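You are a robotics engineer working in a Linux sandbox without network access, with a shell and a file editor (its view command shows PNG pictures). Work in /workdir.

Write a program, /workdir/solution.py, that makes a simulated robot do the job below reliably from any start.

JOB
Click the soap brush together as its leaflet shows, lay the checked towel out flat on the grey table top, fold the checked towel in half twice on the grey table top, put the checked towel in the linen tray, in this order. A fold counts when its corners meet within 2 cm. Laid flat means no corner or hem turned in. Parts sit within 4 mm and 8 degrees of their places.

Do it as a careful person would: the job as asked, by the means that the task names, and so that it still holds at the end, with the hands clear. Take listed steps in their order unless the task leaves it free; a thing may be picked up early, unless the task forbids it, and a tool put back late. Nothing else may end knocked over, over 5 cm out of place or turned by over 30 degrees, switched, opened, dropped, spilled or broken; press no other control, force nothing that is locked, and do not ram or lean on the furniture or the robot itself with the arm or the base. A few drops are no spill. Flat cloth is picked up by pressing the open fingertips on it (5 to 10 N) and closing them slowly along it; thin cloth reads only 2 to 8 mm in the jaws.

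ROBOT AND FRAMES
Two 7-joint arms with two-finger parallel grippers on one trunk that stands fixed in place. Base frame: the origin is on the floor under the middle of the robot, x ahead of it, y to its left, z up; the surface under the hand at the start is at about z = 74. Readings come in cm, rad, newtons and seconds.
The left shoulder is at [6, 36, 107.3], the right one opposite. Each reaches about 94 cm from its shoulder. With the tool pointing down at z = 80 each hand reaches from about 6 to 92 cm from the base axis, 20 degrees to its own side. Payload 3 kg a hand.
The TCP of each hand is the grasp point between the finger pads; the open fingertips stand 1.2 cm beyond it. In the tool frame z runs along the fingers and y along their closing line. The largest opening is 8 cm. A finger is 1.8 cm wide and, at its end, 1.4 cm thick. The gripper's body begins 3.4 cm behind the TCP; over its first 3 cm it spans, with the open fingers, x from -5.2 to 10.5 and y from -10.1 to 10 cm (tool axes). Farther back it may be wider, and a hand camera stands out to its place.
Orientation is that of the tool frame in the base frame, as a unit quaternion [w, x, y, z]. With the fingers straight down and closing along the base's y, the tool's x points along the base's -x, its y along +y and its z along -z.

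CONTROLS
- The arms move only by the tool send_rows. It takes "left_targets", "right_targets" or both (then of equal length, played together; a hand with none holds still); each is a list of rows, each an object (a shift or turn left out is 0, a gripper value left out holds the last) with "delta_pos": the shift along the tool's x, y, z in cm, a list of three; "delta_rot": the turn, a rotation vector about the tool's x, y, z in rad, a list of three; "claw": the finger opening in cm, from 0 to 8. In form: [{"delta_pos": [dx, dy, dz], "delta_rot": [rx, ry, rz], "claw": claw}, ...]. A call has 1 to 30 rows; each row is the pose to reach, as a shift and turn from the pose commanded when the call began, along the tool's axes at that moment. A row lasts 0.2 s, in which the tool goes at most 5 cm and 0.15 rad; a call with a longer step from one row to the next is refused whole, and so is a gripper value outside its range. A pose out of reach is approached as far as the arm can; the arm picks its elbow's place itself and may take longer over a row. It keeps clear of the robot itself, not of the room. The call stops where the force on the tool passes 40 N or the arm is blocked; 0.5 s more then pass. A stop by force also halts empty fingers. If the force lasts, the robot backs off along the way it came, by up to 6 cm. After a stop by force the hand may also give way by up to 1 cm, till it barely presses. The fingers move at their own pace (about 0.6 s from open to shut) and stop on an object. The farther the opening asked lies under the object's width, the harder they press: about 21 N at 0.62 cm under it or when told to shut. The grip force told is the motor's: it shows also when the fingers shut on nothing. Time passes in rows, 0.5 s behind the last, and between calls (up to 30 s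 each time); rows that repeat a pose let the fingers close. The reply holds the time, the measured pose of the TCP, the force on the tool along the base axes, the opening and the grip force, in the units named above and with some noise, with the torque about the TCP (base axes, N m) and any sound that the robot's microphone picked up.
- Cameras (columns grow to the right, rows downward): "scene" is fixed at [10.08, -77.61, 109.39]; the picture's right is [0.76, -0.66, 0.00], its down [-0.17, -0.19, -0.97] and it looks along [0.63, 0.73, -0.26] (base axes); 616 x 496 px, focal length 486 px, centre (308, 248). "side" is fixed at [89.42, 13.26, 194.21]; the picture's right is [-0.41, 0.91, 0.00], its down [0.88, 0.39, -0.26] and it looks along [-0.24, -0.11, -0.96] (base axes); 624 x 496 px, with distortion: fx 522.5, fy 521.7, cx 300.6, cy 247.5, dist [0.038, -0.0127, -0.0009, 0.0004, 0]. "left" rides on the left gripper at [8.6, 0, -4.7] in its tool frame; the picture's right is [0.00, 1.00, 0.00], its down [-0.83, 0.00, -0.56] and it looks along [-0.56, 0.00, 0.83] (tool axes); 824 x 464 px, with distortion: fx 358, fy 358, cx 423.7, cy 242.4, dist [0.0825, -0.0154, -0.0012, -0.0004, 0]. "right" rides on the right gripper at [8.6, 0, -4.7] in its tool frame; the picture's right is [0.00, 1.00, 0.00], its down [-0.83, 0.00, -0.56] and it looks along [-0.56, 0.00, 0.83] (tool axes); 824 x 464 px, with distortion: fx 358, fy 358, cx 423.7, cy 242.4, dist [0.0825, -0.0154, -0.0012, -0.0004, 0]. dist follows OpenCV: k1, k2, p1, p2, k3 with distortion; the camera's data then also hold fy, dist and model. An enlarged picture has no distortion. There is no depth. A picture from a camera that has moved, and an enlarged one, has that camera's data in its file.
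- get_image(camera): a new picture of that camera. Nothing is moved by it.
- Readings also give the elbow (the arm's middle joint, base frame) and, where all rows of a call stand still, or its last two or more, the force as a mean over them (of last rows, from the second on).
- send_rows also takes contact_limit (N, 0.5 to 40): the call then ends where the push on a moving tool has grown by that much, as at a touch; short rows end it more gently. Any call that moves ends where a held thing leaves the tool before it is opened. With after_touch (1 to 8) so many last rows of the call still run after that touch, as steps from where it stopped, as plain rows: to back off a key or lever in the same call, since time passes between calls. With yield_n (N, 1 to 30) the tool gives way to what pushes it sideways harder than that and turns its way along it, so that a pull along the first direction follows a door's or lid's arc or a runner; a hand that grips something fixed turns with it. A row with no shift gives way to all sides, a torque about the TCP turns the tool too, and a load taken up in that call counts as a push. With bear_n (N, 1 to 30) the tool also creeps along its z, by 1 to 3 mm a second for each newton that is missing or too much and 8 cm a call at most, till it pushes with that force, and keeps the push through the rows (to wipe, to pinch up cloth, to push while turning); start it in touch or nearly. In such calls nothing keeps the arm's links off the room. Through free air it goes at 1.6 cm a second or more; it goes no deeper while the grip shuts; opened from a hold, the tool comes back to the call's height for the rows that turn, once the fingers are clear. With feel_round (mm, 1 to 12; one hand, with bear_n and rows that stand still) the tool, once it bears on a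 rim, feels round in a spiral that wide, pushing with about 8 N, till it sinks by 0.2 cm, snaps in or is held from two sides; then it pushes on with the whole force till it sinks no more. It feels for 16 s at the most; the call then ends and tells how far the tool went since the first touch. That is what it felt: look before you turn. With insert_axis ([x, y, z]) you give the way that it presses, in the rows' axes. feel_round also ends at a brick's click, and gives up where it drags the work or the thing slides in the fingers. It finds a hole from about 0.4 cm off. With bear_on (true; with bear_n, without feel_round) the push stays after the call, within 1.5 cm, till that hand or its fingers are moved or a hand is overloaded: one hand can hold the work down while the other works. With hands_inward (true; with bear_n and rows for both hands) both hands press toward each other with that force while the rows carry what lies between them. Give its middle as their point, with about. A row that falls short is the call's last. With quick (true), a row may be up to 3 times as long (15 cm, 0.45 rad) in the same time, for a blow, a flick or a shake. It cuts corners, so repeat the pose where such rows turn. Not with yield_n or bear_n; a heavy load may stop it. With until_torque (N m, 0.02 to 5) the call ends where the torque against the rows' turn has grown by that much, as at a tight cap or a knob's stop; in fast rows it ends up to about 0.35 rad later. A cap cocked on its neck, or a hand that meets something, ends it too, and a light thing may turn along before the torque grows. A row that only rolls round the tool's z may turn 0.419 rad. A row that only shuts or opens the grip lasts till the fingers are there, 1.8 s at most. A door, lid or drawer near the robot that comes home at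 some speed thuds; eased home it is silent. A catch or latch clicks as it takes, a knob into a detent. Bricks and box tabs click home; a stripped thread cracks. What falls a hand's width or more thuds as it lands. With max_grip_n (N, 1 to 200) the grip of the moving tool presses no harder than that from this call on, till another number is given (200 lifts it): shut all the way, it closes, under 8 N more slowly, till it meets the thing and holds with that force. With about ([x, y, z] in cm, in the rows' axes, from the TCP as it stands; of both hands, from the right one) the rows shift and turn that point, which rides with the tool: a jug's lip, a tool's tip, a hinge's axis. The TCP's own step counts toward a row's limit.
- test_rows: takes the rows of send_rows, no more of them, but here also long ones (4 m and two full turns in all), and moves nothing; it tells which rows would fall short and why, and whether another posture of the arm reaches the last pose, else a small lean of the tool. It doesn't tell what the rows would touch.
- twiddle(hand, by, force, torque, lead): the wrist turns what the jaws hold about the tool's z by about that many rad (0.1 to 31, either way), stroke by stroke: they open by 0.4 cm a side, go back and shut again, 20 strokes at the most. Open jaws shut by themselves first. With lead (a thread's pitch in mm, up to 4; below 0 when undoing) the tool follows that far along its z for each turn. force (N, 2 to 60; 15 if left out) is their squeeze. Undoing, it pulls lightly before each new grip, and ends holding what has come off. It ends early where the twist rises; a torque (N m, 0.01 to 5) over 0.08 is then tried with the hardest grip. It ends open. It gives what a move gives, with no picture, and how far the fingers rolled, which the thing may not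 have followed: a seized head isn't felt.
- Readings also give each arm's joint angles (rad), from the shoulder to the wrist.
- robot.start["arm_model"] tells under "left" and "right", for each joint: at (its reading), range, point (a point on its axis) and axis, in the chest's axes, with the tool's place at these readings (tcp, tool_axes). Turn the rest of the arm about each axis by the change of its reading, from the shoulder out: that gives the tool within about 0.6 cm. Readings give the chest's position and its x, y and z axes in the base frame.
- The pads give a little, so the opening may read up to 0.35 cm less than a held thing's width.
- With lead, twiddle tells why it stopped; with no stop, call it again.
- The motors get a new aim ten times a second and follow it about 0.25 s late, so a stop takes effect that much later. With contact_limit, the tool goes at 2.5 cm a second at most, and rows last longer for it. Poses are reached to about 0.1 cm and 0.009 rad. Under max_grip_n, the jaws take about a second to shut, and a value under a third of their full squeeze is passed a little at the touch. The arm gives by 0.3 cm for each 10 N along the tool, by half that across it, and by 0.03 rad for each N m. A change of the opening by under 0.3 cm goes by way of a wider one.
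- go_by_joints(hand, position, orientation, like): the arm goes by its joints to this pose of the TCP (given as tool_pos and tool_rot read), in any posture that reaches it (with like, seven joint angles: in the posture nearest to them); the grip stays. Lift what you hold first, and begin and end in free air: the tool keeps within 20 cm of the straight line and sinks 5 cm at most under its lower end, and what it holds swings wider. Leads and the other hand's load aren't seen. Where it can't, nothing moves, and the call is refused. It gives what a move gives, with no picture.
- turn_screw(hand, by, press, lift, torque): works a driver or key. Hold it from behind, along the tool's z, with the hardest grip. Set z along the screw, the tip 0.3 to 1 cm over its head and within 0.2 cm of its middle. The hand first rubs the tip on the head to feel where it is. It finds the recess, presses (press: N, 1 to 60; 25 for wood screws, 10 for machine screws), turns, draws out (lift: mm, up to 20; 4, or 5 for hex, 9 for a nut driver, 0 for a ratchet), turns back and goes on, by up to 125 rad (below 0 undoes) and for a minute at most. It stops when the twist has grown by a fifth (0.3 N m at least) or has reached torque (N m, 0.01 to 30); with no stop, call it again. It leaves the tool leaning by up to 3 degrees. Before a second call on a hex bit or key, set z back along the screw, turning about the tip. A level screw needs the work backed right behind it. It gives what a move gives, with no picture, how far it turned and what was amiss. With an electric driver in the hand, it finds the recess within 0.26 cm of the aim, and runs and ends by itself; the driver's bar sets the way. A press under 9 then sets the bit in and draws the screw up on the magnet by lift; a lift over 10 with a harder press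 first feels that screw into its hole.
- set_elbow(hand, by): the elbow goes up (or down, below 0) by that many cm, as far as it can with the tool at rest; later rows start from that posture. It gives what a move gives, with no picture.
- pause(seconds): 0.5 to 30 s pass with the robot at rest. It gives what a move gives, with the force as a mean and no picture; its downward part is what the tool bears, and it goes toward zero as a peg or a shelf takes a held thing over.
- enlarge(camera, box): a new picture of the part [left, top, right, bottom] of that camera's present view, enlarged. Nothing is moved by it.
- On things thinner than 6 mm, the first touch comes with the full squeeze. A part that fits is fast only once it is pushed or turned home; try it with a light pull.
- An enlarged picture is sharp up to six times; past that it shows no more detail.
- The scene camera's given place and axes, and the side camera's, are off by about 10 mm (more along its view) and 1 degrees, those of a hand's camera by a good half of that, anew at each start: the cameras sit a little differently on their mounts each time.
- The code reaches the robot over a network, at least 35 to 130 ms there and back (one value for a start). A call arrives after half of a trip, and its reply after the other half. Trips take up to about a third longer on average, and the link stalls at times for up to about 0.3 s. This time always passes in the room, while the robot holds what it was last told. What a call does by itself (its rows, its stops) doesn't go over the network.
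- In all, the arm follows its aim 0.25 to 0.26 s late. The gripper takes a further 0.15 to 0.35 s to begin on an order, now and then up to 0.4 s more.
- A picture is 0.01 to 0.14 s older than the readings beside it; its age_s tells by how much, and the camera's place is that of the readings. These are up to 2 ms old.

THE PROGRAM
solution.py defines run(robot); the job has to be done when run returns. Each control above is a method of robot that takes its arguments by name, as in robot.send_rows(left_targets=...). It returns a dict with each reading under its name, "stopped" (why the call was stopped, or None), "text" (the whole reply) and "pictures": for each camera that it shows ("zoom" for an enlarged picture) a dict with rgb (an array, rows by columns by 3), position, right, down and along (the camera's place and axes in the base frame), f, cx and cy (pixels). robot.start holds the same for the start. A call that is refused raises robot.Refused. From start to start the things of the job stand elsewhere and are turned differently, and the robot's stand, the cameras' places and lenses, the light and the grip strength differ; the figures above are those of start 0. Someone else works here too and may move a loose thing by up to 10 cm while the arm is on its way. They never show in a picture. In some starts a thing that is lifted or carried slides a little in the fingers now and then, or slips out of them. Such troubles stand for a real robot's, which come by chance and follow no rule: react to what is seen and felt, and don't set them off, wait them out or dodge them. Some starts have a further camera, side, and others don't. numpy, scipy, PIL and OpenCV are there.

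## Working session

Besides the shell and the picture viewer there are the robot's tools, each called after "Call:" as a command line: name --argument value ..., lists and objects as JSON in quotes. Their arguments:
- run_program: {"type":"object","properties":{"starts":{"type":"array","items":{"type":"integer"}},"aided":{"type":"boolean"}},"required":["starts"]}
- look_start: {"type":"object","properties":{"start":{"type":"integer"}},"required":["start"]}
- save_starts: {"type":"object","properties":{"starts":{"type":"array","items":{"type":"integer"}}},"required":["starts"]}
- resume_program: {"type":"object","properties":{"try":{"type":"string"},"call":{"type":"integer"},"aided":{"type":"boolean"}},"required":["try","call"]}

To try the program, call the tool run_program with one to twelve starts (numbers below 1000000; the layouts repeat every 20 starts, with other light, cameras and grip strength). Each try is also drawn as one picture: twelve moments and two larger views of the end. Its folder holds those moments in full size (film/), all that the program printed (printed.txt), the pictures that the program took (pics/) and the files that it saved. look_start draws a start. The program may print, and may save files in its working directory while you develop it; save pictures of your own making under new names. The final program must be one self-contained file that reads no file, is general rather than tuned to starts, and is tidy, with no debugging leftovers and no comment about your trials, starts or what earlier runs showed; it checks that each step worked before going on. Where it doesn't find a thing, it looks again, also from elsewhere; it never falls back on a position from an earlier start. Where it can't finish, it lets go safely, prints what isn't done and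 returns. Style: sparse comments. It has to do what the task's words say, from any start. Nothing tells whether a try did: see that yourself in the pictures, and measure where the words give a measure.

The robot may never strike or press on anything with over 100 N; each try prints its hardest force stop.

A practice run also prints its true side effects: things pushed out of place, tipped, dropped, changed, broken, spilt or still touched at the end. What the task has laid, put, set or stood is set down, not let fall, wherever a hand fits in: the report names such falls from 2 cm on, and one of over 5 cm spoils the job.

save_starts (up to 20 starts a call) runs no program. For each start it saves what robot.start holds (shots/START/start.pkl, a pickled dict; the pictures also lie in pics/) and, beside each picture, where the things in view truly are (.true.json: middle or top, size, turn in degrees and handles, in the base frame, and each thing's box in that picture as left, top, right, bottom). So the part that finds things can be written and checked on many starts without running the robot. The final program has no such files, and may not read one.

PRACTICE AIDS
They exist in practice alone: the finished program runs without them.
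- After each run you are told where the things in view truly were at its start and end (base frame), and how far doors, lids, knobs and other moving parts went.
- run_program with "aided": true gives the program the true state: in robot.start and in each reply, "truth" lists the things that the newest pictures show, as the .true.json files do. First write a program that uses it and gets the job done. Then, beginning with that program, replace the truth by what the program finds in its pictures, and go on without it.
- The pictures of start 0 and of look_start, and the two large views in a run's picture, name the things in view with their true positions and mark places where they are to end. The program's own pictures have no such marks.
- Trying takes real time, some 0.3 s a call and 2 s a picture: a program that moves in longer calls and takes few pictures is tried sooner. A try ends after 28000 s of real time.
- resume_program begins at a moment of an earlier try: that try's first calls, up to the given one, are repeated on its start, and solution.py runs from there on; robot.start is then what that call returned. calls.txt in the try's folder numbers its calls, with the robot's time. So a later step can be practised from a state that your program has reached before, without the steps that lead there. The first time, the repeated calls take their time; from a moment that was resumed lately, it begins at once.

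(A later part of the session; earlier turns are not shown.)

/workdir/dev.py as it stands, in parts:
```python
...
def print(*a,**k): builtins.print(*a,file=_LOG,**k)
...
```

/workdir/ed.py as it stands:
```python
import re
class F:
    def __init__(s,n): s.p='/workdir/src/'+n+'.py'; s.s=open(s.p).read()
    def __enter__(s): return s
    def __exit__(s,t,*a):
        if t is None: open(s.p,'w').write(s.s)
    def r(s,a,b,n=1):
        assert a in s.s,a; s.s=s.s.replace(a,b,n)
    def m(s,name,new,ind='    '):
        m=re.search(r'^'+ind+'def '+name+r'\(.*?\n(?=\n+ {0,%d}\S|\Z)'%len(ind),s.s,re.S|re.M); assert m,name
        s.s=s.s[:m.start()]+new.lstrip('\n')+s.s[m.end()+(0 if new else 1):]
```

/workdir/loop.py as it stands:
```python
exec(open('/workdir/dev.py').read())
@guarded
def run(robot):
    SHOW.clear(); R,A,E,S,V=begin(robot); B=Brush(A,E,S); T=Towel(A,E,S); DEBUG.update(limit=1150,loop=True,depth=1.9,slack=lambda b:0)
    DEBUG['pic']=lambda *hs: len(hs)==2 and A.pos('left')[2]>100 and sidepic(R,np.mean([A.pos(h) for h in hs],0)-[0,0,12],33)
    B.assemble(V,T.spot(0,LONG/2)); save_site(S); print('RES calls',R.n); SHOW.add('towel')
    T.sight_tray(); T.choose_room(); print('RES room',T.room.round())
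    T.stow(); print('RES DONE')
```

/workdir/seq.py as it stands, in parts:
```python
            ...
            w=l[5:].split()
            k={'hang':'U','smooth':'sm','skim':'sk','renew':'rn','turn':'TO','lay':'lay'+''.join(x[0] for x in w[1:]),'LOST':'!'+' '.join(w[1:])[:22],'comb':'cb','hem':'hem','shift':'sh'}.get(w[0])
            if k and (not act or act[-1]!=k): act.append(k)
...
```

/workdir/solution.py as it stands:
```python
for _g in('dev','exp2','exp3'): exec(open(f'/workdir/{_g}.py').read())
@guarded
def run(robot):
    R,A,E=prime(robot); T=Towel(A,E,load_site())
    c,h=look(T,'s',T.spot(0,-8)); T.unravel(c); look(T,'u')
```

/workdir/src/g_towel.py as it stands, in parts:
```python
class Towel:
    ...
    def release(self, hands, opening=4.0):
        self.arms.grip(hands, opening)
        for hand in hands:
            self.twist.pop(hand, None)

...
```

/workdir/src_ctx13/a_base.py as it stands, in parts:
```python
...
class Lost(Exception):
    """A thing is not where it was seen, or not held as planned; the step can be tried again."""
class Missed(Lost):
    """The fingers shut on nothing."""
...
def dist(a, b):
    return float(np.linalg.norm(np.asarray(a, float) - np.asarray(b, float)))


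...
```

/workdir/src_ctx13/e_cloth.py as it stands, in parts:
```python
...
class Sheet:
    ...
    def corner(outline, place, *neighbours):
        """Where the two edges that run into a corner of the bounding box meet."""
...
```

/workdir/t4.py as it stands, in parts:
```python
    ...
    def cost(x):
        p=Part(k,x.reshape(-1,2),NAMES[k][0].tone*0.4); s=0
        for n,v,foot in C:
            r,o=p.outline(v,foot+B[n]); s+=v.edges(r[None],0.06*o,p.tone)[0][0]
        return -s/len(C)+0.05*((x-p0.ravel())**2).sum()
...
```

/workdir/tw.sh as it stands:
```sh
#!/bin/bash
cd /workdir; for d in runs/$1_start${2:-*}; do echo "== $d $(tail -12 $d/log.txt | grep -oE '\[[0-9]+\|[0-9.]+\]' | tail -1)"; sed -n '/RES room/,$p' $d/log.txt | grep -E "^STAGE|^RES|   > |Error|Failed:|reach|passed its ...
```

View /workdir/v/a.jpg

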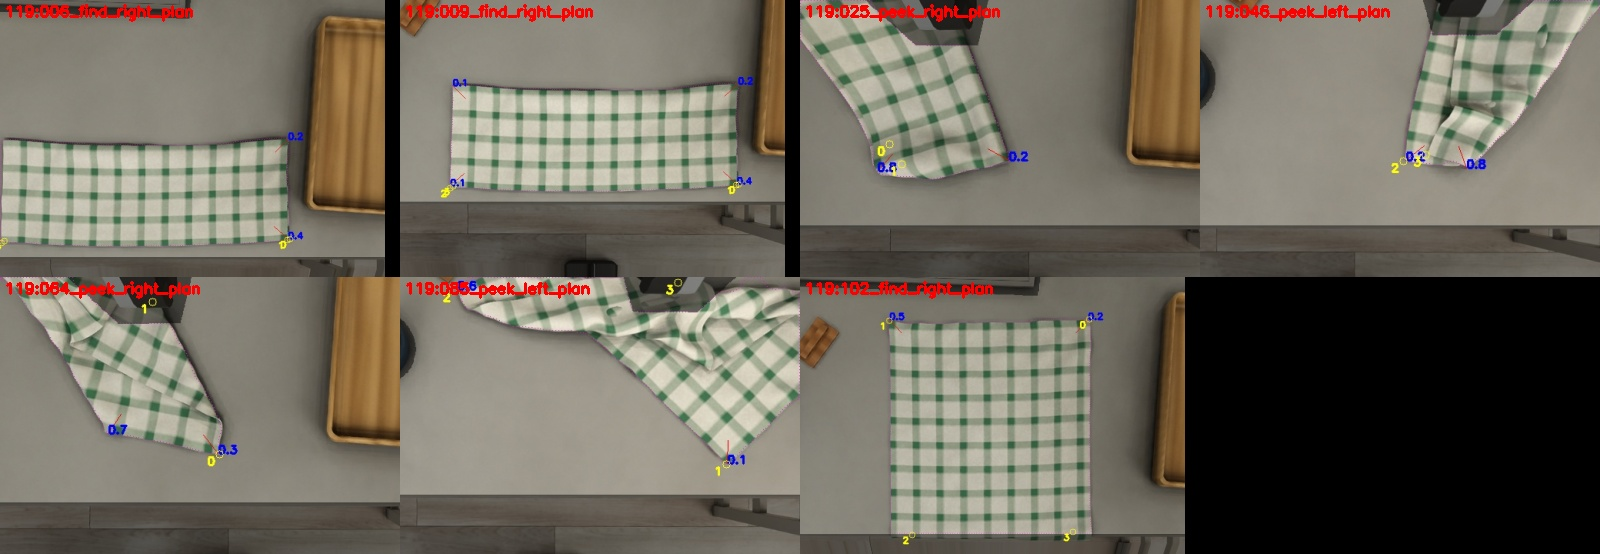

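```bash
cd /workdir && python3 - <<'E'
from ed import F
with F('g_towel') as f:
    f.r('''        if span > LONG - 0.5:
            raise Lost("these are not neighbouring corners")
''','''        if not LONG - 6 < span < LONG - 0.5:
            self.release([max(HANDS, key=self.arms.width)])
            raise Missed("these are not the ends of a long hem")
''')
    f.r("                    if span > LONG - 2:","                    if span > LONG - 0.5:")
    f.r("if corner is None or corner.inward[0] < 0.3:","if corner is None or corner.inward[0] < 0.3 or cost(corner) > 22:")
    f.r("lambda c: c.place @ way + 4 * c.flaw, (over","lambda c: (c.place - start) @ way + 4 * c.flaw,\n                               (over")
    f.r("lambda c: dist(c.place, place) + 6 * c.flaw","lambda c: 2 * dist(c.place, place) + 6 * c.flaw")
E
cp loop.py solution.py; sed -i "s/'shift':'sh'}/'shift':'sh','missed':'m'}/" seq.py
```

```text
(no output)
```

Call:
run_program --starts '[120,121,122,123,124,125,126,127,128,129,130,131]' --aided true

```text
start 120: the program ran to its end; ended at 762 s after 381 calls; force stops 0; side effects: check towel on the floor; picture: runs/164_start120/film.png
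truly, at the start (base frame, cm): brush dish middle [67.5, 29.7, 75.0], turned 58.0 degrees; bristle head middle [55.7, 48.5, 76.1], turned 150.0 degrees; brush seal middle [65.6, 45.7, 74.9], turned -81.0 degrees; soap chamber middle [46.5, 46.3, 76.2], turned 35.0 degrees; push top middle [47.4, 16.8, 74.9], turned 119.0 degrees; checked towel middle [63.9, 4.0, 75.8], its own corners [[53.0, 9.6, 74.1], [64.0, 10.4, 74.2], [66.4, 9.8, 74.1], [68.1, -10.2, 74.1]], 23% lying open; grey table top top [72.7, 5.2, 74.0], turned -90.0 degrees; linen tray top [72.1, -29.3, 74.6], turned -92.0 degrees; ring rest middle [65.6, 45.7, 74.3], turned -81.0 degrees; linen tray middle [72.1, -29.3, 75.4], turned -92.0 degrees
truly, at the end (base frame, cm): brush dish middle [56.3, 48.2, 75.0], turned 58.0 degrees; bristle head middle [56.4, 48.0, 76.9], turned 152.0 degrees; brush seal middle [56.4, 48.0, 77.9], turned -97.0 degrees; soap chamber middle [56.4, 48.0, 80.4], turned 35.0 degrees; push top middle [56.4, 48.0, 82.9], turned 119.0 degrees; checked towel middle [36.6, 23.5, 1.5], its own corners [[38.8, 24.8, 0.1], [42.8, 21.3, 0.4], [44.0, 18.2, 1.7], [38.1, 36.9, 0.1]], 28% lying open; grey table top top [72.7, 5.2, 74.0], turned -90.0 degrees; linen tray top [72.1, -29.3, 74.6], turned -92.0 degrees; ring rest middle [65.6, 45.7, 74.3], turned -81.0 degrees

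start 121: the program ran to its end; ended at 732 s after 358 calls; force stops 0; side effects: check towel is still touched; picture: runs/164_start121/film.png
truly, at the start (base frame, cm): brush dish middle [69.2, 8.1, 75.0], turned 172.0 degrees; bristle head middle [53.7, 17.1, 76.1], turned 58.0 degrees; brush seal middle [66.5, 25.2, 74.9], turned -61.0 degrees; soap chamber middle [55.9, 32.3, 76.2], turned 100.0 degrees; push top middle [77.5, 17.3, 74.9], turned -159.0 degrees; checked towel middle [64.1, -15.6, 75.9], its own corners [[57.5, -6.3, 74.1], [67.0, -11.5, 74.1], [70.7, -12.6, 74.1], [56.0, -28.1, 74.1]], 22% lying open; grey table top top [77.7, -9.8, 74.0], turned -90.0 degrees; linen tray top [71.9, -42.3, 74.6], turned -99.0 degrees; linen tray middle [71.9, -42.3, 75.4], turned -99.0 degrees; ring rest middle [66.5, 25.2, 74.3], turned -61.0 degrees
truly, at the end (base frame, cm): brush dish middle [65.2, 33.3, 75.0], turned 172.0 degrees; bristle head middle [65.4, 33.4, 76.9], turned 57.0 degrees; brush seal middle [65.4, 33.4, 77.9], turned -54.0 degrees; soap chamber middle [65.4, 33.4, 80.4], turned 100.0 degrees; push top middle [65.4, 33.4, 82.9], turned -171.0 degrees; checked towel middle [55.5, -10.9, 113.5], its own corners [[52.9, -6.0, 90.9], [56.8, -7.3, 88.9], [53.1, -13.4, 116.3], [51.9, -10.9, 132.9]], 11% lying open; grey table top top [77.7, -9.8, 74.0], turned -90.0 degrees; linen tray top [71.9, -42.3, 74.6], turned -99.0 degrees; linen tray middle [71.9, -42.3, 75.4], turned -99.0 degrees

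start 122: the program ran to its end; ended at 692 s after 359 calls; force stops 1, the hardest at 43 N; side effects: check towel is still touched; picture: runs/164_start122/film.png
truly, at the start (base frame, cm): brush dish middle [65.2, 19.0, 75.0], turned -92.0 degrees; bristle head middle [49.6, 15.4, 76.1], turned -178.0 degrees; brush seal middle [81.3, 17.8, 74.9], turned -103.0 degrees; soap chamber middle [58.8, 31.2, 76.2], turned 134.0 degrees; push top middle [61.4, 8.7, 74.9], turned -126.0 degrees; checked towel middle [67.7, -12.1, 75.8], its own corners [[58.0, -3.6, 74.1], [68.7, -5.6, 74.1], [69.9, -6.7, 74.2], [68.6, -23.1, 74.1]], 24% lying open; grey table top top [77.8, -9.8, 74.0], turned -90.0 degrees; linen tray top [72.2, -39.8, 74.6], turned -83.0 degrees; linen tray middle [72.2, -39.8, 75.4], turned -83.0 degrees; ring rest middle [81.3, 17.8, 74.3], turned -103.0 degrees
truly, at the end (base frame, cm): brush dish middle [65.6, 33.3, 75.0], turned -89.0 degrees; bristle head middle [65.5, 33.3, 76.9], turned -178.0 degrees; brush seal middle [65.5, 33.3, 77.9], turned -104.0 degrees; soap chamber middle [65.5, 33.3, 80.4], turned 146.0 degrees; push top middle [65.5, 33.3, 82.9], turned 176.0 degrees; checked towel middle [54.6, 8.6, 120.7], its own corners [[52.8, 5.9, 107.5], [59.9, 12.5, 107.0], [51.3, 18.3, 109.4], [53.9, 0.6, 109.4]], 12% lying open; grey table top top [77.8, -9.8, 74.0], turned -90.0 degrees; linen tray top [72.2, -39.8, 74.6], turned -83.0 degrees

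start 123: the program ran to its end; ended at 755 s after 374 calls; force stops 0; side effects: none; picture: runs/164_start123/film.png
truly, at the start (base frame, cm): brush dish middle [68.2, 29.2, 75.0], turned 172.0 degrees; bristle head middle [59.7, 41.7, 76.1], turned -32.0 degrees; brush seal middle [71.5, 46.1, 74.9], turned -111.0 degrees; soap chamber middle [47.5, 40.1, 76.2], turned -72.0 degrees; push top middle [52.9, 49.6, 74.9], turned -116.0 degrees; checked towel middle [66.0, 1.4, 76.1], its own corners [[64.8, 13.4, 74.1], [71.3, 5.0, 74.1], [73.6, 4.1, 74.1], [61.0, -8.5, 74.1]], 20% lying open; grey table top top [72.7, 5.2, 74.0], turned -90.0 degrees; linen tray top [66.1, -27.4, 74.6], turned -89.0 degrees; linen tray middle [66.1, -27.4, 75.4], turned -89.0 degrees; ring rest middle [71.5, 46.1, 74.3], turned -111.0 degrees
truly, at the end (base frame, cm): brush dish middle [60.6, 48.0, 75.0], turned 177.0 degrees; bristle head middle [60.7, 48.0, 76.9], turned -33.0 degrees; brush seal middle [60.8, 48.0, 77.9], turned -102.0 degrees; soap chamber middle [60.7, 48.0, 80.4], turned -73.0 degrees; push top middle [60.7, 48.0, 82.9], turned -117.0 degrees; checked towel middle [61.3, 10.6, 74.1], its own corners [[45.2, -13.8, 74.1], [78.8, -12.2, 74.6], [78.1, 34.4, 74.7], [44.6, 33.8, 74.1]], 99% lying open; grey table top top [72.7, 5.2, 74.0], turned -90.0 degrees; linen tray top [66.1, -27.4, 74.6], turned -89.0 degrees; ring rest middle [71.5, 46.1, 74.3], turned -111.0 degrees

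start 124: the program ran to its end; ended at 677 s after 360 calls; force stops 0; side effects: check towel is still touched; picture: runs/164_start124/film.png
truly, at the start (base frame, cm): brush dish middle [63.4, 21.5, 75.0], turned 88.0 degrees; bristle head middle [53.5, 21.7, 76.1], turned -37.0 degrees; brush seal middle [78.5, 33.4, 74.9], turned -71.0 degrees; soap chamber middle [78.4, 17.1, 76.2], turned 43.0 degrees; push top middle [54.0, 32.2, 74.9], turned -134.0 degrees; checked towel middle [63.7, -10.8, 75.8], its own corners [[57.9, 0.2, 74.1], [67.0, -5.0, 74.1], [70.3, -6.8, 74.5], [52.8, -26.2, 74.3]], 25% lying open; grey table top top [77.7, -4.8, 74.0], turned -90.0 degrees; linen tray top [78.8, -36.9, 74.6], turned -101.0 degrees; ring rest middle [78.5, 33.4, 74.3], turned -71.0 degrees; linen tray middle [78.8, -36.9, 75.4], turned -101.0 degrees
truly, at the end (base frame, cm): brush dish middle [65.5, 38.0, 75.0], turned 84.0 degrees; bristle head middle [65.5, 38.1, 76.9], turned -43.0 degrees; brush seal middle [65.5, 38.1, 77.9], turned -81.0 degrees; soap chamber middle [65.5, 38.1, 80.4], turned 32.0 degrees; push top middle [65.5, 38.1, 82.9], turned -134.0 degrees; checked towel middle [53.0, -8.0, 104.0], its own corners [[55.1, -6.9, 134.9], [59.1, -5.4, 104.5], [50.3, -12.2, 77.0], [50.6, -7.8, 88.0]], 11% lying open; grey table top top [77.7, -4.8, 74.0], turned -90.0 degrees; linen tray top [78.8, -36.9, 74.6], turned -101.0 degrees; linen tray middle [78.8, -36.9, 75.4], turned -101.0 degrees

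start 125: the program ran to its end; ended at 753 s after 382 calls; force stops 0; side effects: none; picture: runs/164_start125/film.png
truly, at the start (base frame, cm): brush dish middle [61.5, 17.7, 75.0], turned 159.0 degrees; bristle head middle [50.2, 21.5, 76.1], turned 52.0 degrees; brush seal middle [67.0, 28.6, 74.9], turned -81.0 degrees; soap chamber middle [55.0, 32.7, 76.2], turned 15.0 degrees; push top middle [47.0, 30.4, 74.9], turned 92.0 degrees; checked towel middle [62.7, -11.6, 75.9], its own corners [[57.5, -0.4, 74.1], [66.8, -5.5, 74.1], [69.7, -9.0, 75.5], [54.5, -26.4, 74.1]], 26% lying open; grey table top top [67.8, -9.8, 74.0], turned -90.0 degrees; linen tray top [59.5, -42.8, 74.6], turned -85.0 degrees; ring rest middle [67.0, 28.6, 74.3], turned -81.0 degrees; linen tray middle [59.5, -42.8, 75.4], turned -85.0 degrees; soap brush leaflet middle [85.5, 11.1, 87.3], turned -86.0 degrees
truly, at the end (base frame, cm): brush dish middle [55.4, 33.3, 75.0], turned 158.0 degrees; bristle head middle [55.6, 33.3, 76.9], turned 52.0 degrees; brush seal middle [55.7, 33.2, 77.9], turned -106.0 degrees; soap chamber middle [55.6, 33.3, 80.4], turned 14.0 degrees; push top middle [55.6, 33.3, 82.9], turned 92.0 degrees; checked towel middle [51.8, -2.1, 74.4], its own corners [[41.3, 6.5, 74.2], [42.3, 6.8, 74.1], [41.0, 6.9, 74.5], [41.0, 6.9, 74.3]], 26% lying open; grey table top top [67.8, -9.8, 74.0], turned -90.0 degrees; linen tray top [59.5, -42.8, 74.6], turned -85.0 degrees; ring rest middle [67.1, 28.6, 74.3], turned -81.0 degrees; soap brush leaflet middle [85.5, 11.1, 87.3], turned -86.0 degrees
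truly, parts that move: door lever turns from 0 (shut) to 40 (open) degrees: -0 at the start, -0 to -0 on the way, -0 at the end

start 126: the program ran to its end; ended at 788 s after 418 calls; force stops 0; side effects: none; picture: runs/164_start126/film.png
truly, at the start (base frame, cm): brush dish middle [84.9, 29.7, 75.0], turned -11.0 degrees; bristle head middle [71.8, 30.4, 76.1], turned 73.0 degrees; brush seal middle [79.2, 40.6, 74.9], turned -115.0 degrees; soap chamber middle [58.2, 37.7, 76.2], turned -156.0 degrees; push top middle [58.7, 20.5, 74.9], turned 173.0 degrees; checked towel middle [70.1, -0.9, 75.8], its own corners [[67.8, 10.9, 74.1], [75.4, 3.2, 74.2], [78.1, 2.9, 74.1], [57.5, -7.1, 74.1]], 23% lying open; grey table top top [82.7, 0.2, 74.0], turned -90.0 degrees; linen tray top [83.0, -31.9, 74.6], turned -93.0 degrees; linen tray middle [83.0, -31.9, 75.4], turned -93.0 degrees; ring rest middle [79.2, 40.6, 74.3], turned -115.0 degrees
truly, at the end (base frame, cm): brush dish middle [69.0, 43.0, 75.0], turned -14.0 degrees; bristle head middle [69.0, 43.2, 76.9], turned 76.0 degrees; brush seal middle [69.1, 43.2, 77.9], turned -111.0 degrees; soap chamber middle [69.0, 43.2, 80.4], turned -157.0 degrees; push top middle [69.0, 43.2, 82.9], turned 171.0 degrees; checked towel middle [67.3, 17.8, 75.7], its own corners [[74.0, 22.5, 74.1], [71.2, 23.3, 74.1], [70.2, 28.5, 74.4], [68.1, 27.5, 74.7]], 19% lying open; grey table top top [82.7, 0.2, 74.0], turned -90.0 degrees; linen tray top [83.0, -31.9, 74.6], turned -93.0 degrees

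start 127: the program ran to its end; ended at 682 s after 346 calls; force stops 0; side effects: check towel is still touched; picture: runs/164_start127/film.png
truly, at the start (base frame, cm): brush dish middle [74.1, 18.8, 75.0], turned -115.0 degrees; bristle head middle [67.2, 31.6, 76.1], turned 54.0 degrees; brush seal middle [69.2, 41.2, 74.9], turned -70.0 degrees; soap chamber middle [56.0, 25.5, 76.2], turned 154.0 degrees; push top middle [46.1, 40.1, 74.9], turned -130.0 degrees; checked towel middle [67.2, -0.8, 75.9], its own corners [[64.6, 11.0, 74.1], [71.6, 3.0, 74.2], [73.4, 2.3, 74.1], [58.5, -7.0, 74.1]], 21% lying open; grey table top top [72.7, 0.2, 74.0], turned -90.0 degrees; linen tray top [62.2, -29.9, 74.6], turned -85.0 degrees; linen tray middle [62.2, -29.9, 75.4], turned -85.0 degrees; ring rest middle [69.2, 41.2, 74.3], turned -70.0 degrees
truly, at the end (base frame, cm): brush dish middle [59.2, 43.4, 75.0], turned -119.0 degrees; bristle head middle [59.2, 43.6, 76.9], turned 51.0 degrees; brush seal middle [59.2, 43.7, 77.9], turned -100.0 degrees; soap chamber middle [59.2, 43.6, 80.4], turned 153.0 degrees; push top middle [59.2, 43.6, 82.9], turned -131.0 degrees; checked towel middle [49.0, -2.0, 113.2], its own corners [[55.6, 2.6, 103.1], [52.7, 1.3, 125.7], [54.0, -1.1, 101.3], [45.1, -6.1, 89.3]], 12% lying open; grey table top top [72.7, 0.2, 74.0], turned -90.0 degrees; linen tray top [62.2, -29.9, 74.6], turned -85.0 degrees; linen tray middle [62.2, -29.9, 75.4], turned -85.0 degrees

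start 128: the program ran to its end; ended at 732 s after 368 calls; force stops 0; side effects: none; picture: runs/164_start128/film.png
truly, at the start (base frame, cm): brush dish middle [65.0, 16.3, 75.0], turned -173.0 degrees; bristle head middle [55.5, 31.2, 76.1], turned 173.0 degrees; brush seal middle [83.1, 37.0, 74.9], turned -96.0 degrees; soap chamber middle [71.4, 28.0, 76.2], turned -146.0 degrees; push top middle [53.7, 21.5, 74.9], turned -106.0 degrees; checked towel middle [58.3, -7.6, 75.9], its own corners [[54.9, 4.6, 74.1], [62.6, -3.0, 74.1], [63.2, -3.8, 76.8], [49.7, -16.5, 74.1]], 24% lying open; grey table top top [72.8, -4.8, 74.0], turned -90.0 degrees; linen tray top [64.3, -34.9, 74.6], turned -82.0 degrees; linen tray middle [64.3, -34.9, 75.4], turned -82.0 degrees; ring rest middle [83.1, 37.0, 74.3], turned -96.0 degrees; soap brush leaflet middle [89.8, 10.1, 87.3], turned -85.0 degrees
truly, at the end (base frame, cm): brush dish middle [60.4, 38.1, 75.0], turned -172.0 degrees; bristle head middle [60.6, 37.9, 76.9], turned 173.0 degrees; brush seal middle [60.5, 37.9, 77.9], turned -15.0 degrees; soap chamber middle [60.6, 37.9, 80.4], turned -169.0 degrees; push top middle [60.6, 37.9, 82.9], turned -105.0 degrees; checked towel middle [56.6, 5.7, 74.5], its own corners [[44.6, 14.1, 74.2], [45.5, 14.1, 74.5], [47.1, 14.9, 74.1], [47.2, 14.9, 74.3]], 26% lying open; grey table top top [72.8, -4.8, 74.0], turned -90.0 degrees; linen tray top [64.4, -34.9, 74.6], turned -82.0 degrees
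truly, parts that move: door lever turns from 0 (shut) to 40 (open) degrees: -0 at the start, -0 to -0 on the way, -0 at the end

start 129: the program ran to its end; ended at 691 s after 369 calls; force stops 0; side effects: none; picture: runs/164_start129/film.png
truly, at the start (base frame, cm): brush dish middle [69.4, 16.4, 75.0], turned -177.0 degrees; bristle head middle [49.8, 16.4, 76.1], turned -153.0 degrees; brush seal middle [69.3, 36.2, 74.9], turned -78.0 degrees; soap chamber middle [52.7, 44.7, 76.2], turned 112.0 degrees; push top middle [70.3, 44.0, 74.9], turned 4.0 degrees; checked towel middle [61.4, -4.0, 75.8], its own corners [[50.8, 1.9, 74.1], [61.3, 1.6, 74.1], [64.9, 2.2, 74.1], [58.9, -11.8, 76.1]], 23% lying open; grey table top top [72.7, 0.2, 74.0], turned -90.0 degrees; linen tray top [71.9, -31.1, 74.6], turned -83.0 degrees; linen tray middle [71.9, -31.1, 75.4], turned -83.0 degrees; ring rest middle [69.3, 36.2, 74.3], turned -78.0 degrees
truly, at the end (base frame, cm): brush dish middle [59.3, 43.3, 75.0], turned -180.0 degrees; bristle head middle [59.4, 43.2, 76.9], turned -146.0 degrees; brush seal middle [59.3, 43.1, 77.9], turned -75.0 degrees; soap chamber middle [59.4, 43.2, 80.4], turned 113.0 degrees; push top middle [59.4, 43.2, 82.9], turned 4.0 degrees; checked towel middle [65.8, 10.1, 74.6], its own corners [[43.9, 27.8, 74.1], [73.6, 28.8, 77.5], [75.3, -15.8, 74.1], [58.9, 9.4, 75.2]], 41% lying open; grey table top top [72.7, 0.2, 74.0], turned -90.0 degrees; linen tray top [71.9, -31.1, 74.6], turned -83.0 degrees

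start 130: the program ran to its end; ended at 665 s after 353 calls; force stops 0; side effects: none; picture: runs/164_start130/film.png
truly, at the start (base frame, cm): brush dish middle [52.5, 22.1, 75.0], turned -77.0 degrees; bristle head middle [60.2, 7.0, 76.1], turned -24.0 degrees; brush seal middle [62.1, 33.2, 74.9], turned -78.0 degrees; soap chamber middle [38.2, 12.2, 76.2], turned 28.0 degrees; push top middle [34.7, 24.3, 74.9], turned 58.0 degrees; checked towel middle [55.9, -7.8, 76.0], its own corners [[52.2, 2.9, 74.1], [59.6, -4.4, 74.2], [62.4, -5.7, 74.1], [44.8, -15.4, 74.5]], 21% lying open; grey table top top [62.8, -9.8, 74.0], turned -90.0 degrees; linen tray top [53.2, -42.0, 74.6], turned -87.0 degrees; linen tray middle [53.2, -42.0, 75.4], turned -87.0 degrees; ring rest middle [62.1, 33.2, 74.3], turned -78.0 degrees; soap brush leaflet middle [79.9, 11.9, 87.3], turned -88.0 degrees
truly, at the end (base frame, cm): brush dish middle [50.4, 33.4, 75.0], turned -79.0 degrees; bristle head middle [50.3, 33.2, 76.9], turned -62.0 degrees; brush seal middle [50.3, 33.2, 77.9], turned -75.0 degrees; soap chamber middle [50.3, 33.2, 80.4], turned 29.0 degrees; push top middle [50.3, 33.2, 82.9], turned 61.0 degrees; checked towel middle [49.1, -6.4, 74.1], its own corners [[31.8, 17.0, 74.4], [65.2, 17.4, 74.2], [66.2, -29.8, 74.2], [33.1, -30.0, 74.9]], 100% lying open; grey table top top [62.8, -9.8, 74.0], turned -90.0 degrees; linen tray top [53.2, -42.0, 74.6], turned -87.0 degrees; ring rest middle [62.1, 33.3, 74.3], turned -79.0 degrees; soap brush leaflet middle [79.9, 11.9, 87.3], turned -88.0 degrees
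truly, parts that move: door lever turns from 0 (shut) to 40 (open) degrees: -0 at the start, -0 to -0 on the way, -0 at the end

start 131: the program ran to its end; ended at 641 s after 346 calls; force stops 0; side effects: none; picture: runs/164_start131/film.png
truly, at the start (base frame, cm): brush dish middle [62.4, 49.7, 75.0], turned 35.0 degrees; bristle head middle [50.2, 36.5, 76.1], turned -31.0 degrees; brush seal middle [81.9, 43.8, 74.9], turned -75.0 degrees; soap chamber middle [62.7, 23.9, 76.2], turned -55.0 degrees; push top middle [58.0, 32.3, 74.9], turned 65.0 degrees; checked towel middle [64.7, 3.2, 75.9], its own corners [[60.0, 14.9, 74.1], [68.7, 8.9, 74.1], [71.5, 7.3, 74.1], [55.9, -5.2, 74.1]], 22% lying open; grey table top top [77.7, 5.2, 74.0], turned -90.0 degrees; linen tray top [72.5, -24.1, 74.6], turned -93.0 degrees
truly, at the end (base frame, cm): brush dish middle [65.6, 48.7, 75.0], turned 37.0 degrees; bristle head middle [65.6, 48.9, 76.9], turned -31.0 degrees; brush seal middle [65.6, 48.8, 77.9], turned -77.0 degrees; soap chamber middle [65.6, 48.9, 80.4], turned -54.0 degrees; push top middle [65.6, 48.9, 82.9], turned 66.0 degrees; checked towel middle [64.8, 13.6, 74.2], its own corners [[49.1, -11.1, 74.1], [82.7, -8.1, 74.6], [80.5, 37.7, 75.2], [48.9, 36.6, 74.1]], 95% lying open; grey table top top [77.7, 5.2, 74.0], turned -90.0 degrees; linen tray top [72.5, -24.1, 74.6], turned -93.0 degrees; ring rest middle [81.9, 44.0, 74.3], turned -76.0 degrees
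```

```bash
cd /workdir && python3 seq.py 164
```

```text
== 164_start120 1271 | @116 o.23 ; U+!the hand fell short of@183 o.24 ; U+m+!no two corners could b@212 o.34 ; U@329 S0 a.99 b0.5 d0.4 ; @340 S1 ; <run_path>.Failed: the towel shows nowhere on the table
== 164_start121 1190 | @112 o.22 ; U+!the towel slipped out@164 o.3 ; U+!the towel slipped out@236 o.28 ; U+!the towel slipped out@349 o.21
== 164_start122 1181 | @121 o.24 ; U+m+U+m+U@218 a.91 b0.5 d3.6 ; TO+!the hand fell short of@237 a.83 b0.3 d3.6 ; U@314 a.91 b0.6 d5.3 ; TO+!the pinch did not take@333 a.86 b0.3 d5.2 ; !the pinch did not take@347 a.85 b0.4 d4.6
== 164_start123 1323 | @110 o.2 ; U@183 S0 a1.01 b0.4 d-0.3 ; @194 S1 ; @221 S2 sp2.5 ; @236 S2 sp2.3 ; U@370 S0 a1.01 b0.3 d0.1
== 164_start124 1158 | @115 o.25 ; U@176 S0 a1.00 b0.4 d-0.3 ; @187 S1 ; @214 S2 sp1.5 ; @229 S2 sp1.2 ; U+!the hand fell short of@331 o.23
== 164_start125 1204 | @111 o.26 ; U+!the hand fell short of@216 a.29 b2.8 ; U@290 a1.01 b0.8 d1.1 ; sm@297 a1.01 b1.3 d1.6 ; sk@303 a1.01 b1.2 d1.6 ; TO@327 a1.01 b1.1 d1.2 ; sm@334 a1.01 b1.2 d1.5 ; sk@340 S0 a1.01 b0.7 d0.9 ; @351 S1 ; @378 S2 sp1.4
== 164_start126 1270 | !the head was missed+!the head is not where @149 a.23 b3.9 ; U@206 a1.00 b3.2 d8.3 ; sk@212 a1.01 b2.5 d4.6 ; TO@235 S0 a1.02 b0.3 d-0.4 ; @246 S1 ; !the hand fell short of@271 sp6.7 ; U@361 a1.01 b0.9 d0.6 ; sm@368 a1.01 b0.8 d0.7 ; sk@374 S0 a1.02 b0.6 d0.3 ; @385 S1 ; !the hand fell short of@413 a.18 b2.7
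== 164_start127 1150 | @126 a.22 b2.3 ; U@199 S0 a1.01 b0.4 d-0.4 ; @210 S1 ; @237 S2 sp2.5 ; @252 sp2.4 ; U+!the hand fell short of@295 o.23 ; U+!the hand fell short of@335 o.25
== 164_start128 1297 | @111 o.24 ; U@185 a.98 b0.4 d0.4 ; sm@192 S0 a1.00 b0.4 d0.5 ; @203 S1 ; @230 S2 sp1.4 ; @245 S2 sp1.0 ; U@318 a.95 b0.7 d1.9 ; sm@325 S0 a.98 b0.7 d1.3 ; @336 S1 ; @363 sp2.7
== 164_start129 1166 | !the head is not where @138 o.23 ; U+!the hand fell short of@180 o.27 ; !the pinch did not take@191 o.27 ; U+m+U@352 o.41 ; !the pinch did not take@366 o.41
== 164_start130 1159 | @111 o.21 ; U@188 o.56 ; U@260 a.91 b0.9 d6.3 ; U@340 a1.01 b1.1 d-0.1 ; sm@347 a1.01 b1.0 d0.2
== 164_start131 1149 | @115 a.22 b4.4 ; U@187 S0 a1.01 b0.3 d-0.3 ; @198 S1 ; !the hand fell short of@222 sp3.8 ; U+!the hand fell short of@270 o.25 ; U@342 a.97 b0.7 d1.4
```

```bash
cd /workdir && sed -n '/STAGE 1/,$p' runs/164_start120/log.txt | grep -v -E "unwind|stand_over" | cut -c1-330 | sed -n '9,32p'; cat > why.py <<'E'
import sys,glob,re
for d in sorted(glob.glob(f'runs/{sys.argv[1]}_start*')):
    L=[l.rstrip() for l in open(d+'/log.txt')]; last=''; on=False
    for l in L:
        on|=l.startswith('RES room')
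        if re.match(r'\d+ \[',l): last=re.sub(r' \[\d+\|[\d.]+\]| F\[[^]]*\]| g\d+|(left|right) hand out of reach, approached as far as the arm can: ','',l)
        if on and ('LOST' in l and 'two corners' not in l or 'passed its' in l): print(d[-3:],l[10:24] if 'LOST' in l else '40N','|',last[:210])
E
python3 why.py 164
```

```text
   > jut 1.35 0.22
348 [1167|697.9] take_middle<fold_across r:[58.8,-8.7,89.4] w7.96 g0 F[0,-1,0]
   > OFF -1.4
349 [1170|703.1] take_jutting<take_middle l:[37.7,6.8,78.1] w7.94 g0 F[0,0,1]
350 [1174|706.1] take_jutting<take_middle l:[43.9,7.7,78.8] w7.95 g0 F[0,0,0]
351 [1181|709.3] take_jutting<take_middle l:[40.6,7.6,76.3] w3.44 g0 F[0,0,0]
352 [1183|710.1] take_jutting<take_middle l:[40.6,7.6,76.3] w2.29 g0 F[1,0,0]
353 [1186|711.3] take_hold<take_jutting l:[40.6,7.7,77.0] w0.24 g37 F[0,0,0]
   > pinched l 0.24
354 [1190|713.5] touch<pinch r:[54.8,9.0,78.0] w5.25 g0 F[0,0,0]
355 [1194|715.5] touch<pinch r:[54.6,9.0,75.8] w4.4 g0 F[0,1,-1]
356 [1198|717.2] touch<pinch r:[54.6,9.1,75.6] w4.49 g1 F[0,-1,7]
357 [1211|722.2] slide<pinch r:[54.6,9.1,75.6] w0.43 g18 F[-1,0,6]
358 [1214|723.4] take_hold<pinch r:[54.4,9.0,76.0] w0.43 g18 F[0,0,0]
   > pinched r 0.43
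359 [1223|726.2] fold_across<stow l:[44.0,9.0,102.1] w0.27 g19 F[0,0,0] r:[56.9,8.9,102.3] w0.44 g18 F[1,0,0]
360 [1234|729.9] fold_across<stow l:[32.8,15.7,101.9] w0.27 g19 F[0,1,1] r:[33.0,2.7,102.1] w0.44 g18 F[0,-1,-1]
361 [1241|732.0] fold_across<stow l:[32.8,15.4,86.1] w0.27 g19 F[0,0,0] r:[33.2,2.7,86.1] w0.44 g18 F[1,-2,-1] stops so far: 1 stopped in row 8 (left hand): the arm was blocked (arm near the robot's body); the commanded pose is now the m
   > LOST stopped in row 8 (left hand): the arm was blocked (arm near the robot's body); the commanded pose is now the measured one
362 [1248|734.1] let_go<stow l:[48.9,19.2,91.7] w0.18 g45 F[2,-2,-1] r:[49.6,-1.6,91.9] w0.03 g0 F[3,-3,-1] stops so far: 1 stopped in row 8 (right hand): the held thing left the tool; the commanded pose is now the measured one
363 [1254|735.7] release<let_go l:[48.6,19.3,91.7] w5.02 g0 F[0,0,0] r:[49.2,-1.4,92.0] w5.04 g0 F[0,-1,0] stops so far: 1
     truth ([[38.8,24.8,0.1],[42.8,21.3,0.4],[44.0,18.2,1.7],[38.1,36.9,0.1]],0.28)
Traceback (most recent call last):
  File "<string>", line 126, in run
120 the hand fell  | 177 touch<drag r:[52.3,3.2,95.1] w5.58 row 5 (row 5: the arm would meet the other arm; sho
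120 stopped in row | 361 fold_across<stow l:[32.8,15.4,86.1] w0.27 r:[33.2,2.7,86.1] w0.44 stops so far: 1 stopped in row 8 (left hand): the arm was blocked (arm near the robot's body); the commanded pose is now the m
121 the towel slip | 158 trail<unravel l:[68.6,-1.7,117.7] w0.0
121 the towel slip | 231 trail<unravel r:[68.5,-4.0,117.5] w0.0
121 the towel slip | 342 lift_apart<unravel l:[52.1,18.6,113.1] w0.19 r:[52.0,-25.7,113.2] w0.01
122 the hand fell  | 229 take_jutting<take_flat r:[43.5,-22.8,76.8] w8.01 row 2 (row 2: joint 6 at its end (1 is at the shoul
122 40N | 318 slide<drag l:[48.4,27.3,75.7] w0.62 r:[47.9,-15.2,75.5] w0.58 stops so far: 1, the hardest at 43 N stopped in row 12 (left hand): the force on the tool passed its limit at 43 N (the readings are from after 
122 the pinch did  | 325 release<take_hold l:[45.5,28.4,77.1] w4.01 stops so far: 1, the hardest at 43 N
122 the pinch did  | 340 release<take_hold l:[70.1,22.5,76.2] w3.98 stops so far: 1, the hardest at 43 N
124 the hand fell  | 325 touch<drag l:[59.9,11.3,93.4] w2.38 row 5 (row 5: the arm would meet the other arm; shor
125 the hand fell  | 211 touch<drag r:[51.8,-11.3,92.5] w5.19 row 6 (row 6: the arm would meet the other arm; sho
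126 the hand fell  | 265 fold_across<stow l:[53.8,6.1,102.0] w0.28 r:[66.7,6.1,99.6] w0.44 row 11 (row 11: the arm is stretched; short by 2.6
126 the hand fell  | 404 fold_across<stow l:[53.9,6.1,101.9] w0.25 r:[66.6,6.2,100.4] w0.47 row 11 (row 11: the arm is stretched; short by 1.7
127 the hand fell  | 288 touch<drag r:[53.5,-2.6,97.7] w5.59 row 4 (row 4: the arm would meet the other arm; sho
127 the hand fell  | 329 touch<drag l:[50.7,9.5,93.4] w5.21 row 5 (row 5: the arm would meet the other arm; shor
129 the hand fell  | 175 touch<drag l:[51.9,9.8,95.5] w4.51 row 5 (row 5: the arm would meet the other arm; shor
129 the pinch did  | 187 release<take_hold l:[55.1,0.5,76.0] w3.99
129 the pinch did  | 359 release<take_hold r:[75.6,-9.9,76.2] w4.01
131 the hand fell  | 217 fold_across<stow l:[48.4,15.3,94.4] w0.24 r:[61.7,15.3,92.2] w0.4 row 8 (row 8: the arm is stretched; short by 2.5 cm
131 the hand fell  | 260 touch<drag l:[57.8,10.3,96.0] w4.36 row 5 (row 5: the arm would meet the other arm; shor
```

```bash
cd /workdir && for s in 121 129; do ./tw.sh 164 $s | sed -E 's/[0-9]+ unwind;//g; s/;+/;/g'; done; python3 - <<'E'
import json,glob
for r,k in ((120,177),(124,325),(125,211),(127,288),(127,329),(129,175),(131,260),(120,347),(123,201),(124,194)):
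    f=[f for f in sorted(glob.glob(f'runs/164_start{r}/d/*.json')) if int(f.split('/')[-1].split('_')[0])<=k][-1]
    d=json.load(open(f))['last']; print(f[14:28],*(str([round(v) for v in d[h+'_tool_pos']])+str([round(v) for v in d[h+'_elbow']])+str([round(v,1) for v in d[h+'_joint angles']]) for h in('left','right')))
E
grep -A4 -E "^17[2] " runs/164_start129/log.txt | cut -c1-200;  grep -A5 -E "^326 " runs/164_start127/log.txt | cut -c1-200; grep -B3 -A1 -E "^(158|231|342) " runs/164_start121/log.txt | cut -c1-200
```

```text
== runs/164_start121 
RES room [65 -4];
 S -1 @112 open 0.22;l 0.17;hang l 50.35;c[12 0] 0.8 0.25;r 0.61;hang r 45.7;c[5 5] -0.7 0.24;l 0.53;hang l 55.45;LOST the towel slipped out;
 S -1 @164 open 0.3;l 1.03;hang l 31.9;c[ 9 -1] 1.3 0.37;r 0.32;hang r 53.65;c[ 4 -2] -0.3 0.15;l 0.5;hang l 55.45;c[ 5 -4] 0.9 0.41;r 0.6;hang r 55.45;LOST the towel slipped out;
 S -1 @236 open 0.28;l 0.23;hang l 41.65;c[-4 8] -0.1 0.25;r 0.89;hang r 55.45;corner None None None;c[ 5 -5] -0.6 0.86;l 1.07;hang l 55.45;c[ 2 -5] 0.6 0.43;r 0.6;hang r 55.45;c[1 1] -0.9 0.16;l 0.19;hang l 55.45;c[ 3 -5] 0.8 0.37;r 1.4;LOST the towel slipped out;
 S -1 @349 open 0.21;l 0.34;hang l 43.9;<run_path>.Failed: time is up;
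== runs/164_start129 
RES room [60 6];
 S -1 @138 open 0.23;l 0.45;hang l 37.75;c[ 4 10] 0.2 0.18;r 0.17;hang r 53.2;c[8 0] -1.9 0.6;c[ 1 -11] -0.6 0.22;175 touch<drag other arm;LOST the hand fell short of its aim;176 let_go<stow other arm;
 S -1 @180 open 0.27;l 0.0;LOST the pinch did not take the cloth as it should;
 S -1 @191 open 0.27;l 0.87;hang l 45.1;c[-3 15] -0.1 0.83;r 0.21;hang r 55.45;c[6 7] -0.8 0.8;l 0.16;hang l 55.45;corner None None None;c[2 4] 0.4 0.22;r 0.15;hang r 55.45;c[12 1] -0.8 0.43;l 0.2;span 52.56;weave -17.0 10.0;c[-2 6] -0.0 0.2;r 0.19;span 38.97;missed;hang r 55.45;c[-3 -2] -0.5 1.13;l 0.28;span 56.08;weave -22.0 45.0;c[5 0] -0.2 0.27;l 0.2;span 44.13;
 S -1 @352 open 0.41;r 0.0;LOST the pinch did not take the cloth as it should;
 S -1 @366 open 0.41;<run_path>.Failed: time is up;
120/d/175_peek [75, 15, 116][32, 34, 127][-0.2, 0.8, 0.9, 0.9, -0.5, 1.6, -2.3] [52, -14, 107][18, -31, 137][0.4, 0.2, 0.0, 1.8, 0.2, 1.6, 0.3]
124/d/323_peek [57, 25, 107][20, 34, 136][0.2, 0.2, 0.0, 1.8, 0.1, 1.6, 0.2] [80, -4, 116][30, -23, 126][0.6, 0.7, -0.3, 0.9, 0.2, 1.2, -2.4]
125/d/209_peek [70, 4, 116][27, 23, 129][0.7, 0.6, -0.4, 1.0, 0.2, 1.6, -2.4] [47, -25, 107][12, -35, 139][0.2, -0.1, -0.0, 2.1, 0.1, 1.5, 0.2]
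127/d/286_peek [75, 15, 116][29, 26, 129][0.5, 0.6, -0.4, 1.0, 0.2, 1.6, -2.6] [52, -14, 107][18, -32, 137][0.3, 0.1, 0.1, 1.8, 0.1, 1.6, 0.3]
127/d/327_peek [52, 25, 107][16, 34, 139][0.2, 0.1, 0.0, 1.9, 0.1, 1.6, 0.2] [75, -4, 108][31, -22, 123][0.6, 0.8, -0.4, 0.9, 0.3, 1.5, -2.4]
129/d/173_peek [52, 25, 107][16, 34, 138][0.3, 0.1, -0.1, 1.9, 0.1, 1.6, 0.2] [75, -4, 114][30, -24, 126][0.5, 0.7, -0.1, 0.9, 0.1, 1.5, -2.4]
131/d/258_peek [57, 25, 107][21, 33, 136][0.2, 0.2, 0.0, 1.7, 0.1, 1.6, 0.2] [80, -4, 112][31, -24, 125][0.5, 0.7, -0.1, 0.9, 0.1, 1.2, -2.4]
120/d/347_find [58, 40, 112][10, 36, 140][-0.1, -0.1, 0.0, 2.1, 0.0, 1.2, -0.1] [53, 9, 114][24, -23, 131][0.6, 0.5, 0.2, 1.1, 0.1, 1.8, 0.7]
123/d/201_find [57, 42, 112][10, 36, 140][-0.2, -0.1, 0.1, 2.1, 0.0, 1.2, -0.1] [53, 11, 114][25, -21, 129][0.6, 0.6, 0.2, 1.0, 0.1, 1.8, 0.8]
124/d/194_find [63, 33, 112][15, 35, 139][0.0, 0.0, 0.0, 1.9, 0.0, 1.2, 0.0] [57, 3, 114][26, -24, 130][0.5, 0.5, 0.2, 1.1, 0.1, 1.8, 0.6]
172 [344|256.1] peek<draw_out l:[52.3,25.0,107.1] w8.04 g0 F[-1,0,0]
     truth ([[78.9,-11.5,81.9],[74.9,-4.2,113.8],[67.7,0.1,74.1],[48.2,0.8,74.1]],0.23)
     sheet mid [58.7  -4.38] L[23.15 21.91] W[19.07 19.36] rag 8.3 blunt [ 4.5  0.9  0.6 12.1] area 241
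   > corner [  1. -11.] -0.6 0.22
174 [349|257.8] trail<unravel r:[71.8,-2.3,95.5] w0.17 g17 F[-1,0,1]
326 [1094|643.8] peek<draw_out l:[52.2,25.0,107.0] w7.98 g0 F[0,0,1]
     truth ([[64.4,7.9,74.1],[46.1,2.7,74.1],[76.7,-7.2,78.6],[75.3,-4.2,108.7]],0.22)
     sheet mid [61.63 -1.02] L[27.68 27.99] W[13.42 15.71] rag 6.3 blunt [1.  3.1 8.6 0.4] area 298
   > corner [-1. -9.] -0.2 0.52
328 [1098|645.3] trail<unravel r:[71.5,-2.4,96.9] w0.18 g17 F[0,1,0]
329 [1101|647.1] touch<drag l:[50.7,9.5,93.4] w5.21 g0 F[0,0,0] left hand out of reach, approached as far as the arm can: row 5 (row 5: the arm would meet the other arm; shor
156 [345|250.2] unwind<trail l:[54.5,-11.8,134.1] w0.0 g13 F[0,0,0] r:[54.0,-48.1,104.0] w7.99 g0 F[0,0,0]
     truth ([[63.2,-11.0,74.1],[69.7,-6.7,76.0],[61.0,-6.4,75.1],[45.4,10.7,74.2]],0.3)
   > hang l 55.45
158 [348|253.7] trail<unravel l:[68.6,-1.7,117.7] w0.0 g14 F[0,0,0]
   > LOST the towel slipped out
--
229 [653|426.3] trail<unravel l:[54.0,42.5,104.0] w7.92 g0 F[0,0,0] r:[54.8,6.4,134.2] w0.0 g7 F[0,0,0]
     truth ([[82.7,6.8,74.1],[77.6,5.9,79.7],[59.9,2.3,74.1],[57.6,-13.7,74.1]],0.28)
   > hang r 55.45
231 [656|429.9] trail<unravel r:[68.5,-4.0,117.5] w0.0 g8 F[-1,1,1]
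   > LOST the towel slipped out
--
340 [1089|682.4] take_jutting<take_flat r:[45.7,-15.8,76.2] w3.22 g0 F[0,0,1]
341 [1091|683.6] take_hold<take_jutting r:[45.7,-15.7,77.0] w1.4 g0 F[0,0,0]
   > pinched r 1.4
342 [1099|687.4] lift_apart<unravel l:[52.1,18.6,113.1] w0.19 g21 F[-1,-1,-1] r:[52.0,-25.7,113.2] w0.01 g8 F[0,0,0]
   > LOST the towel slipped out
```

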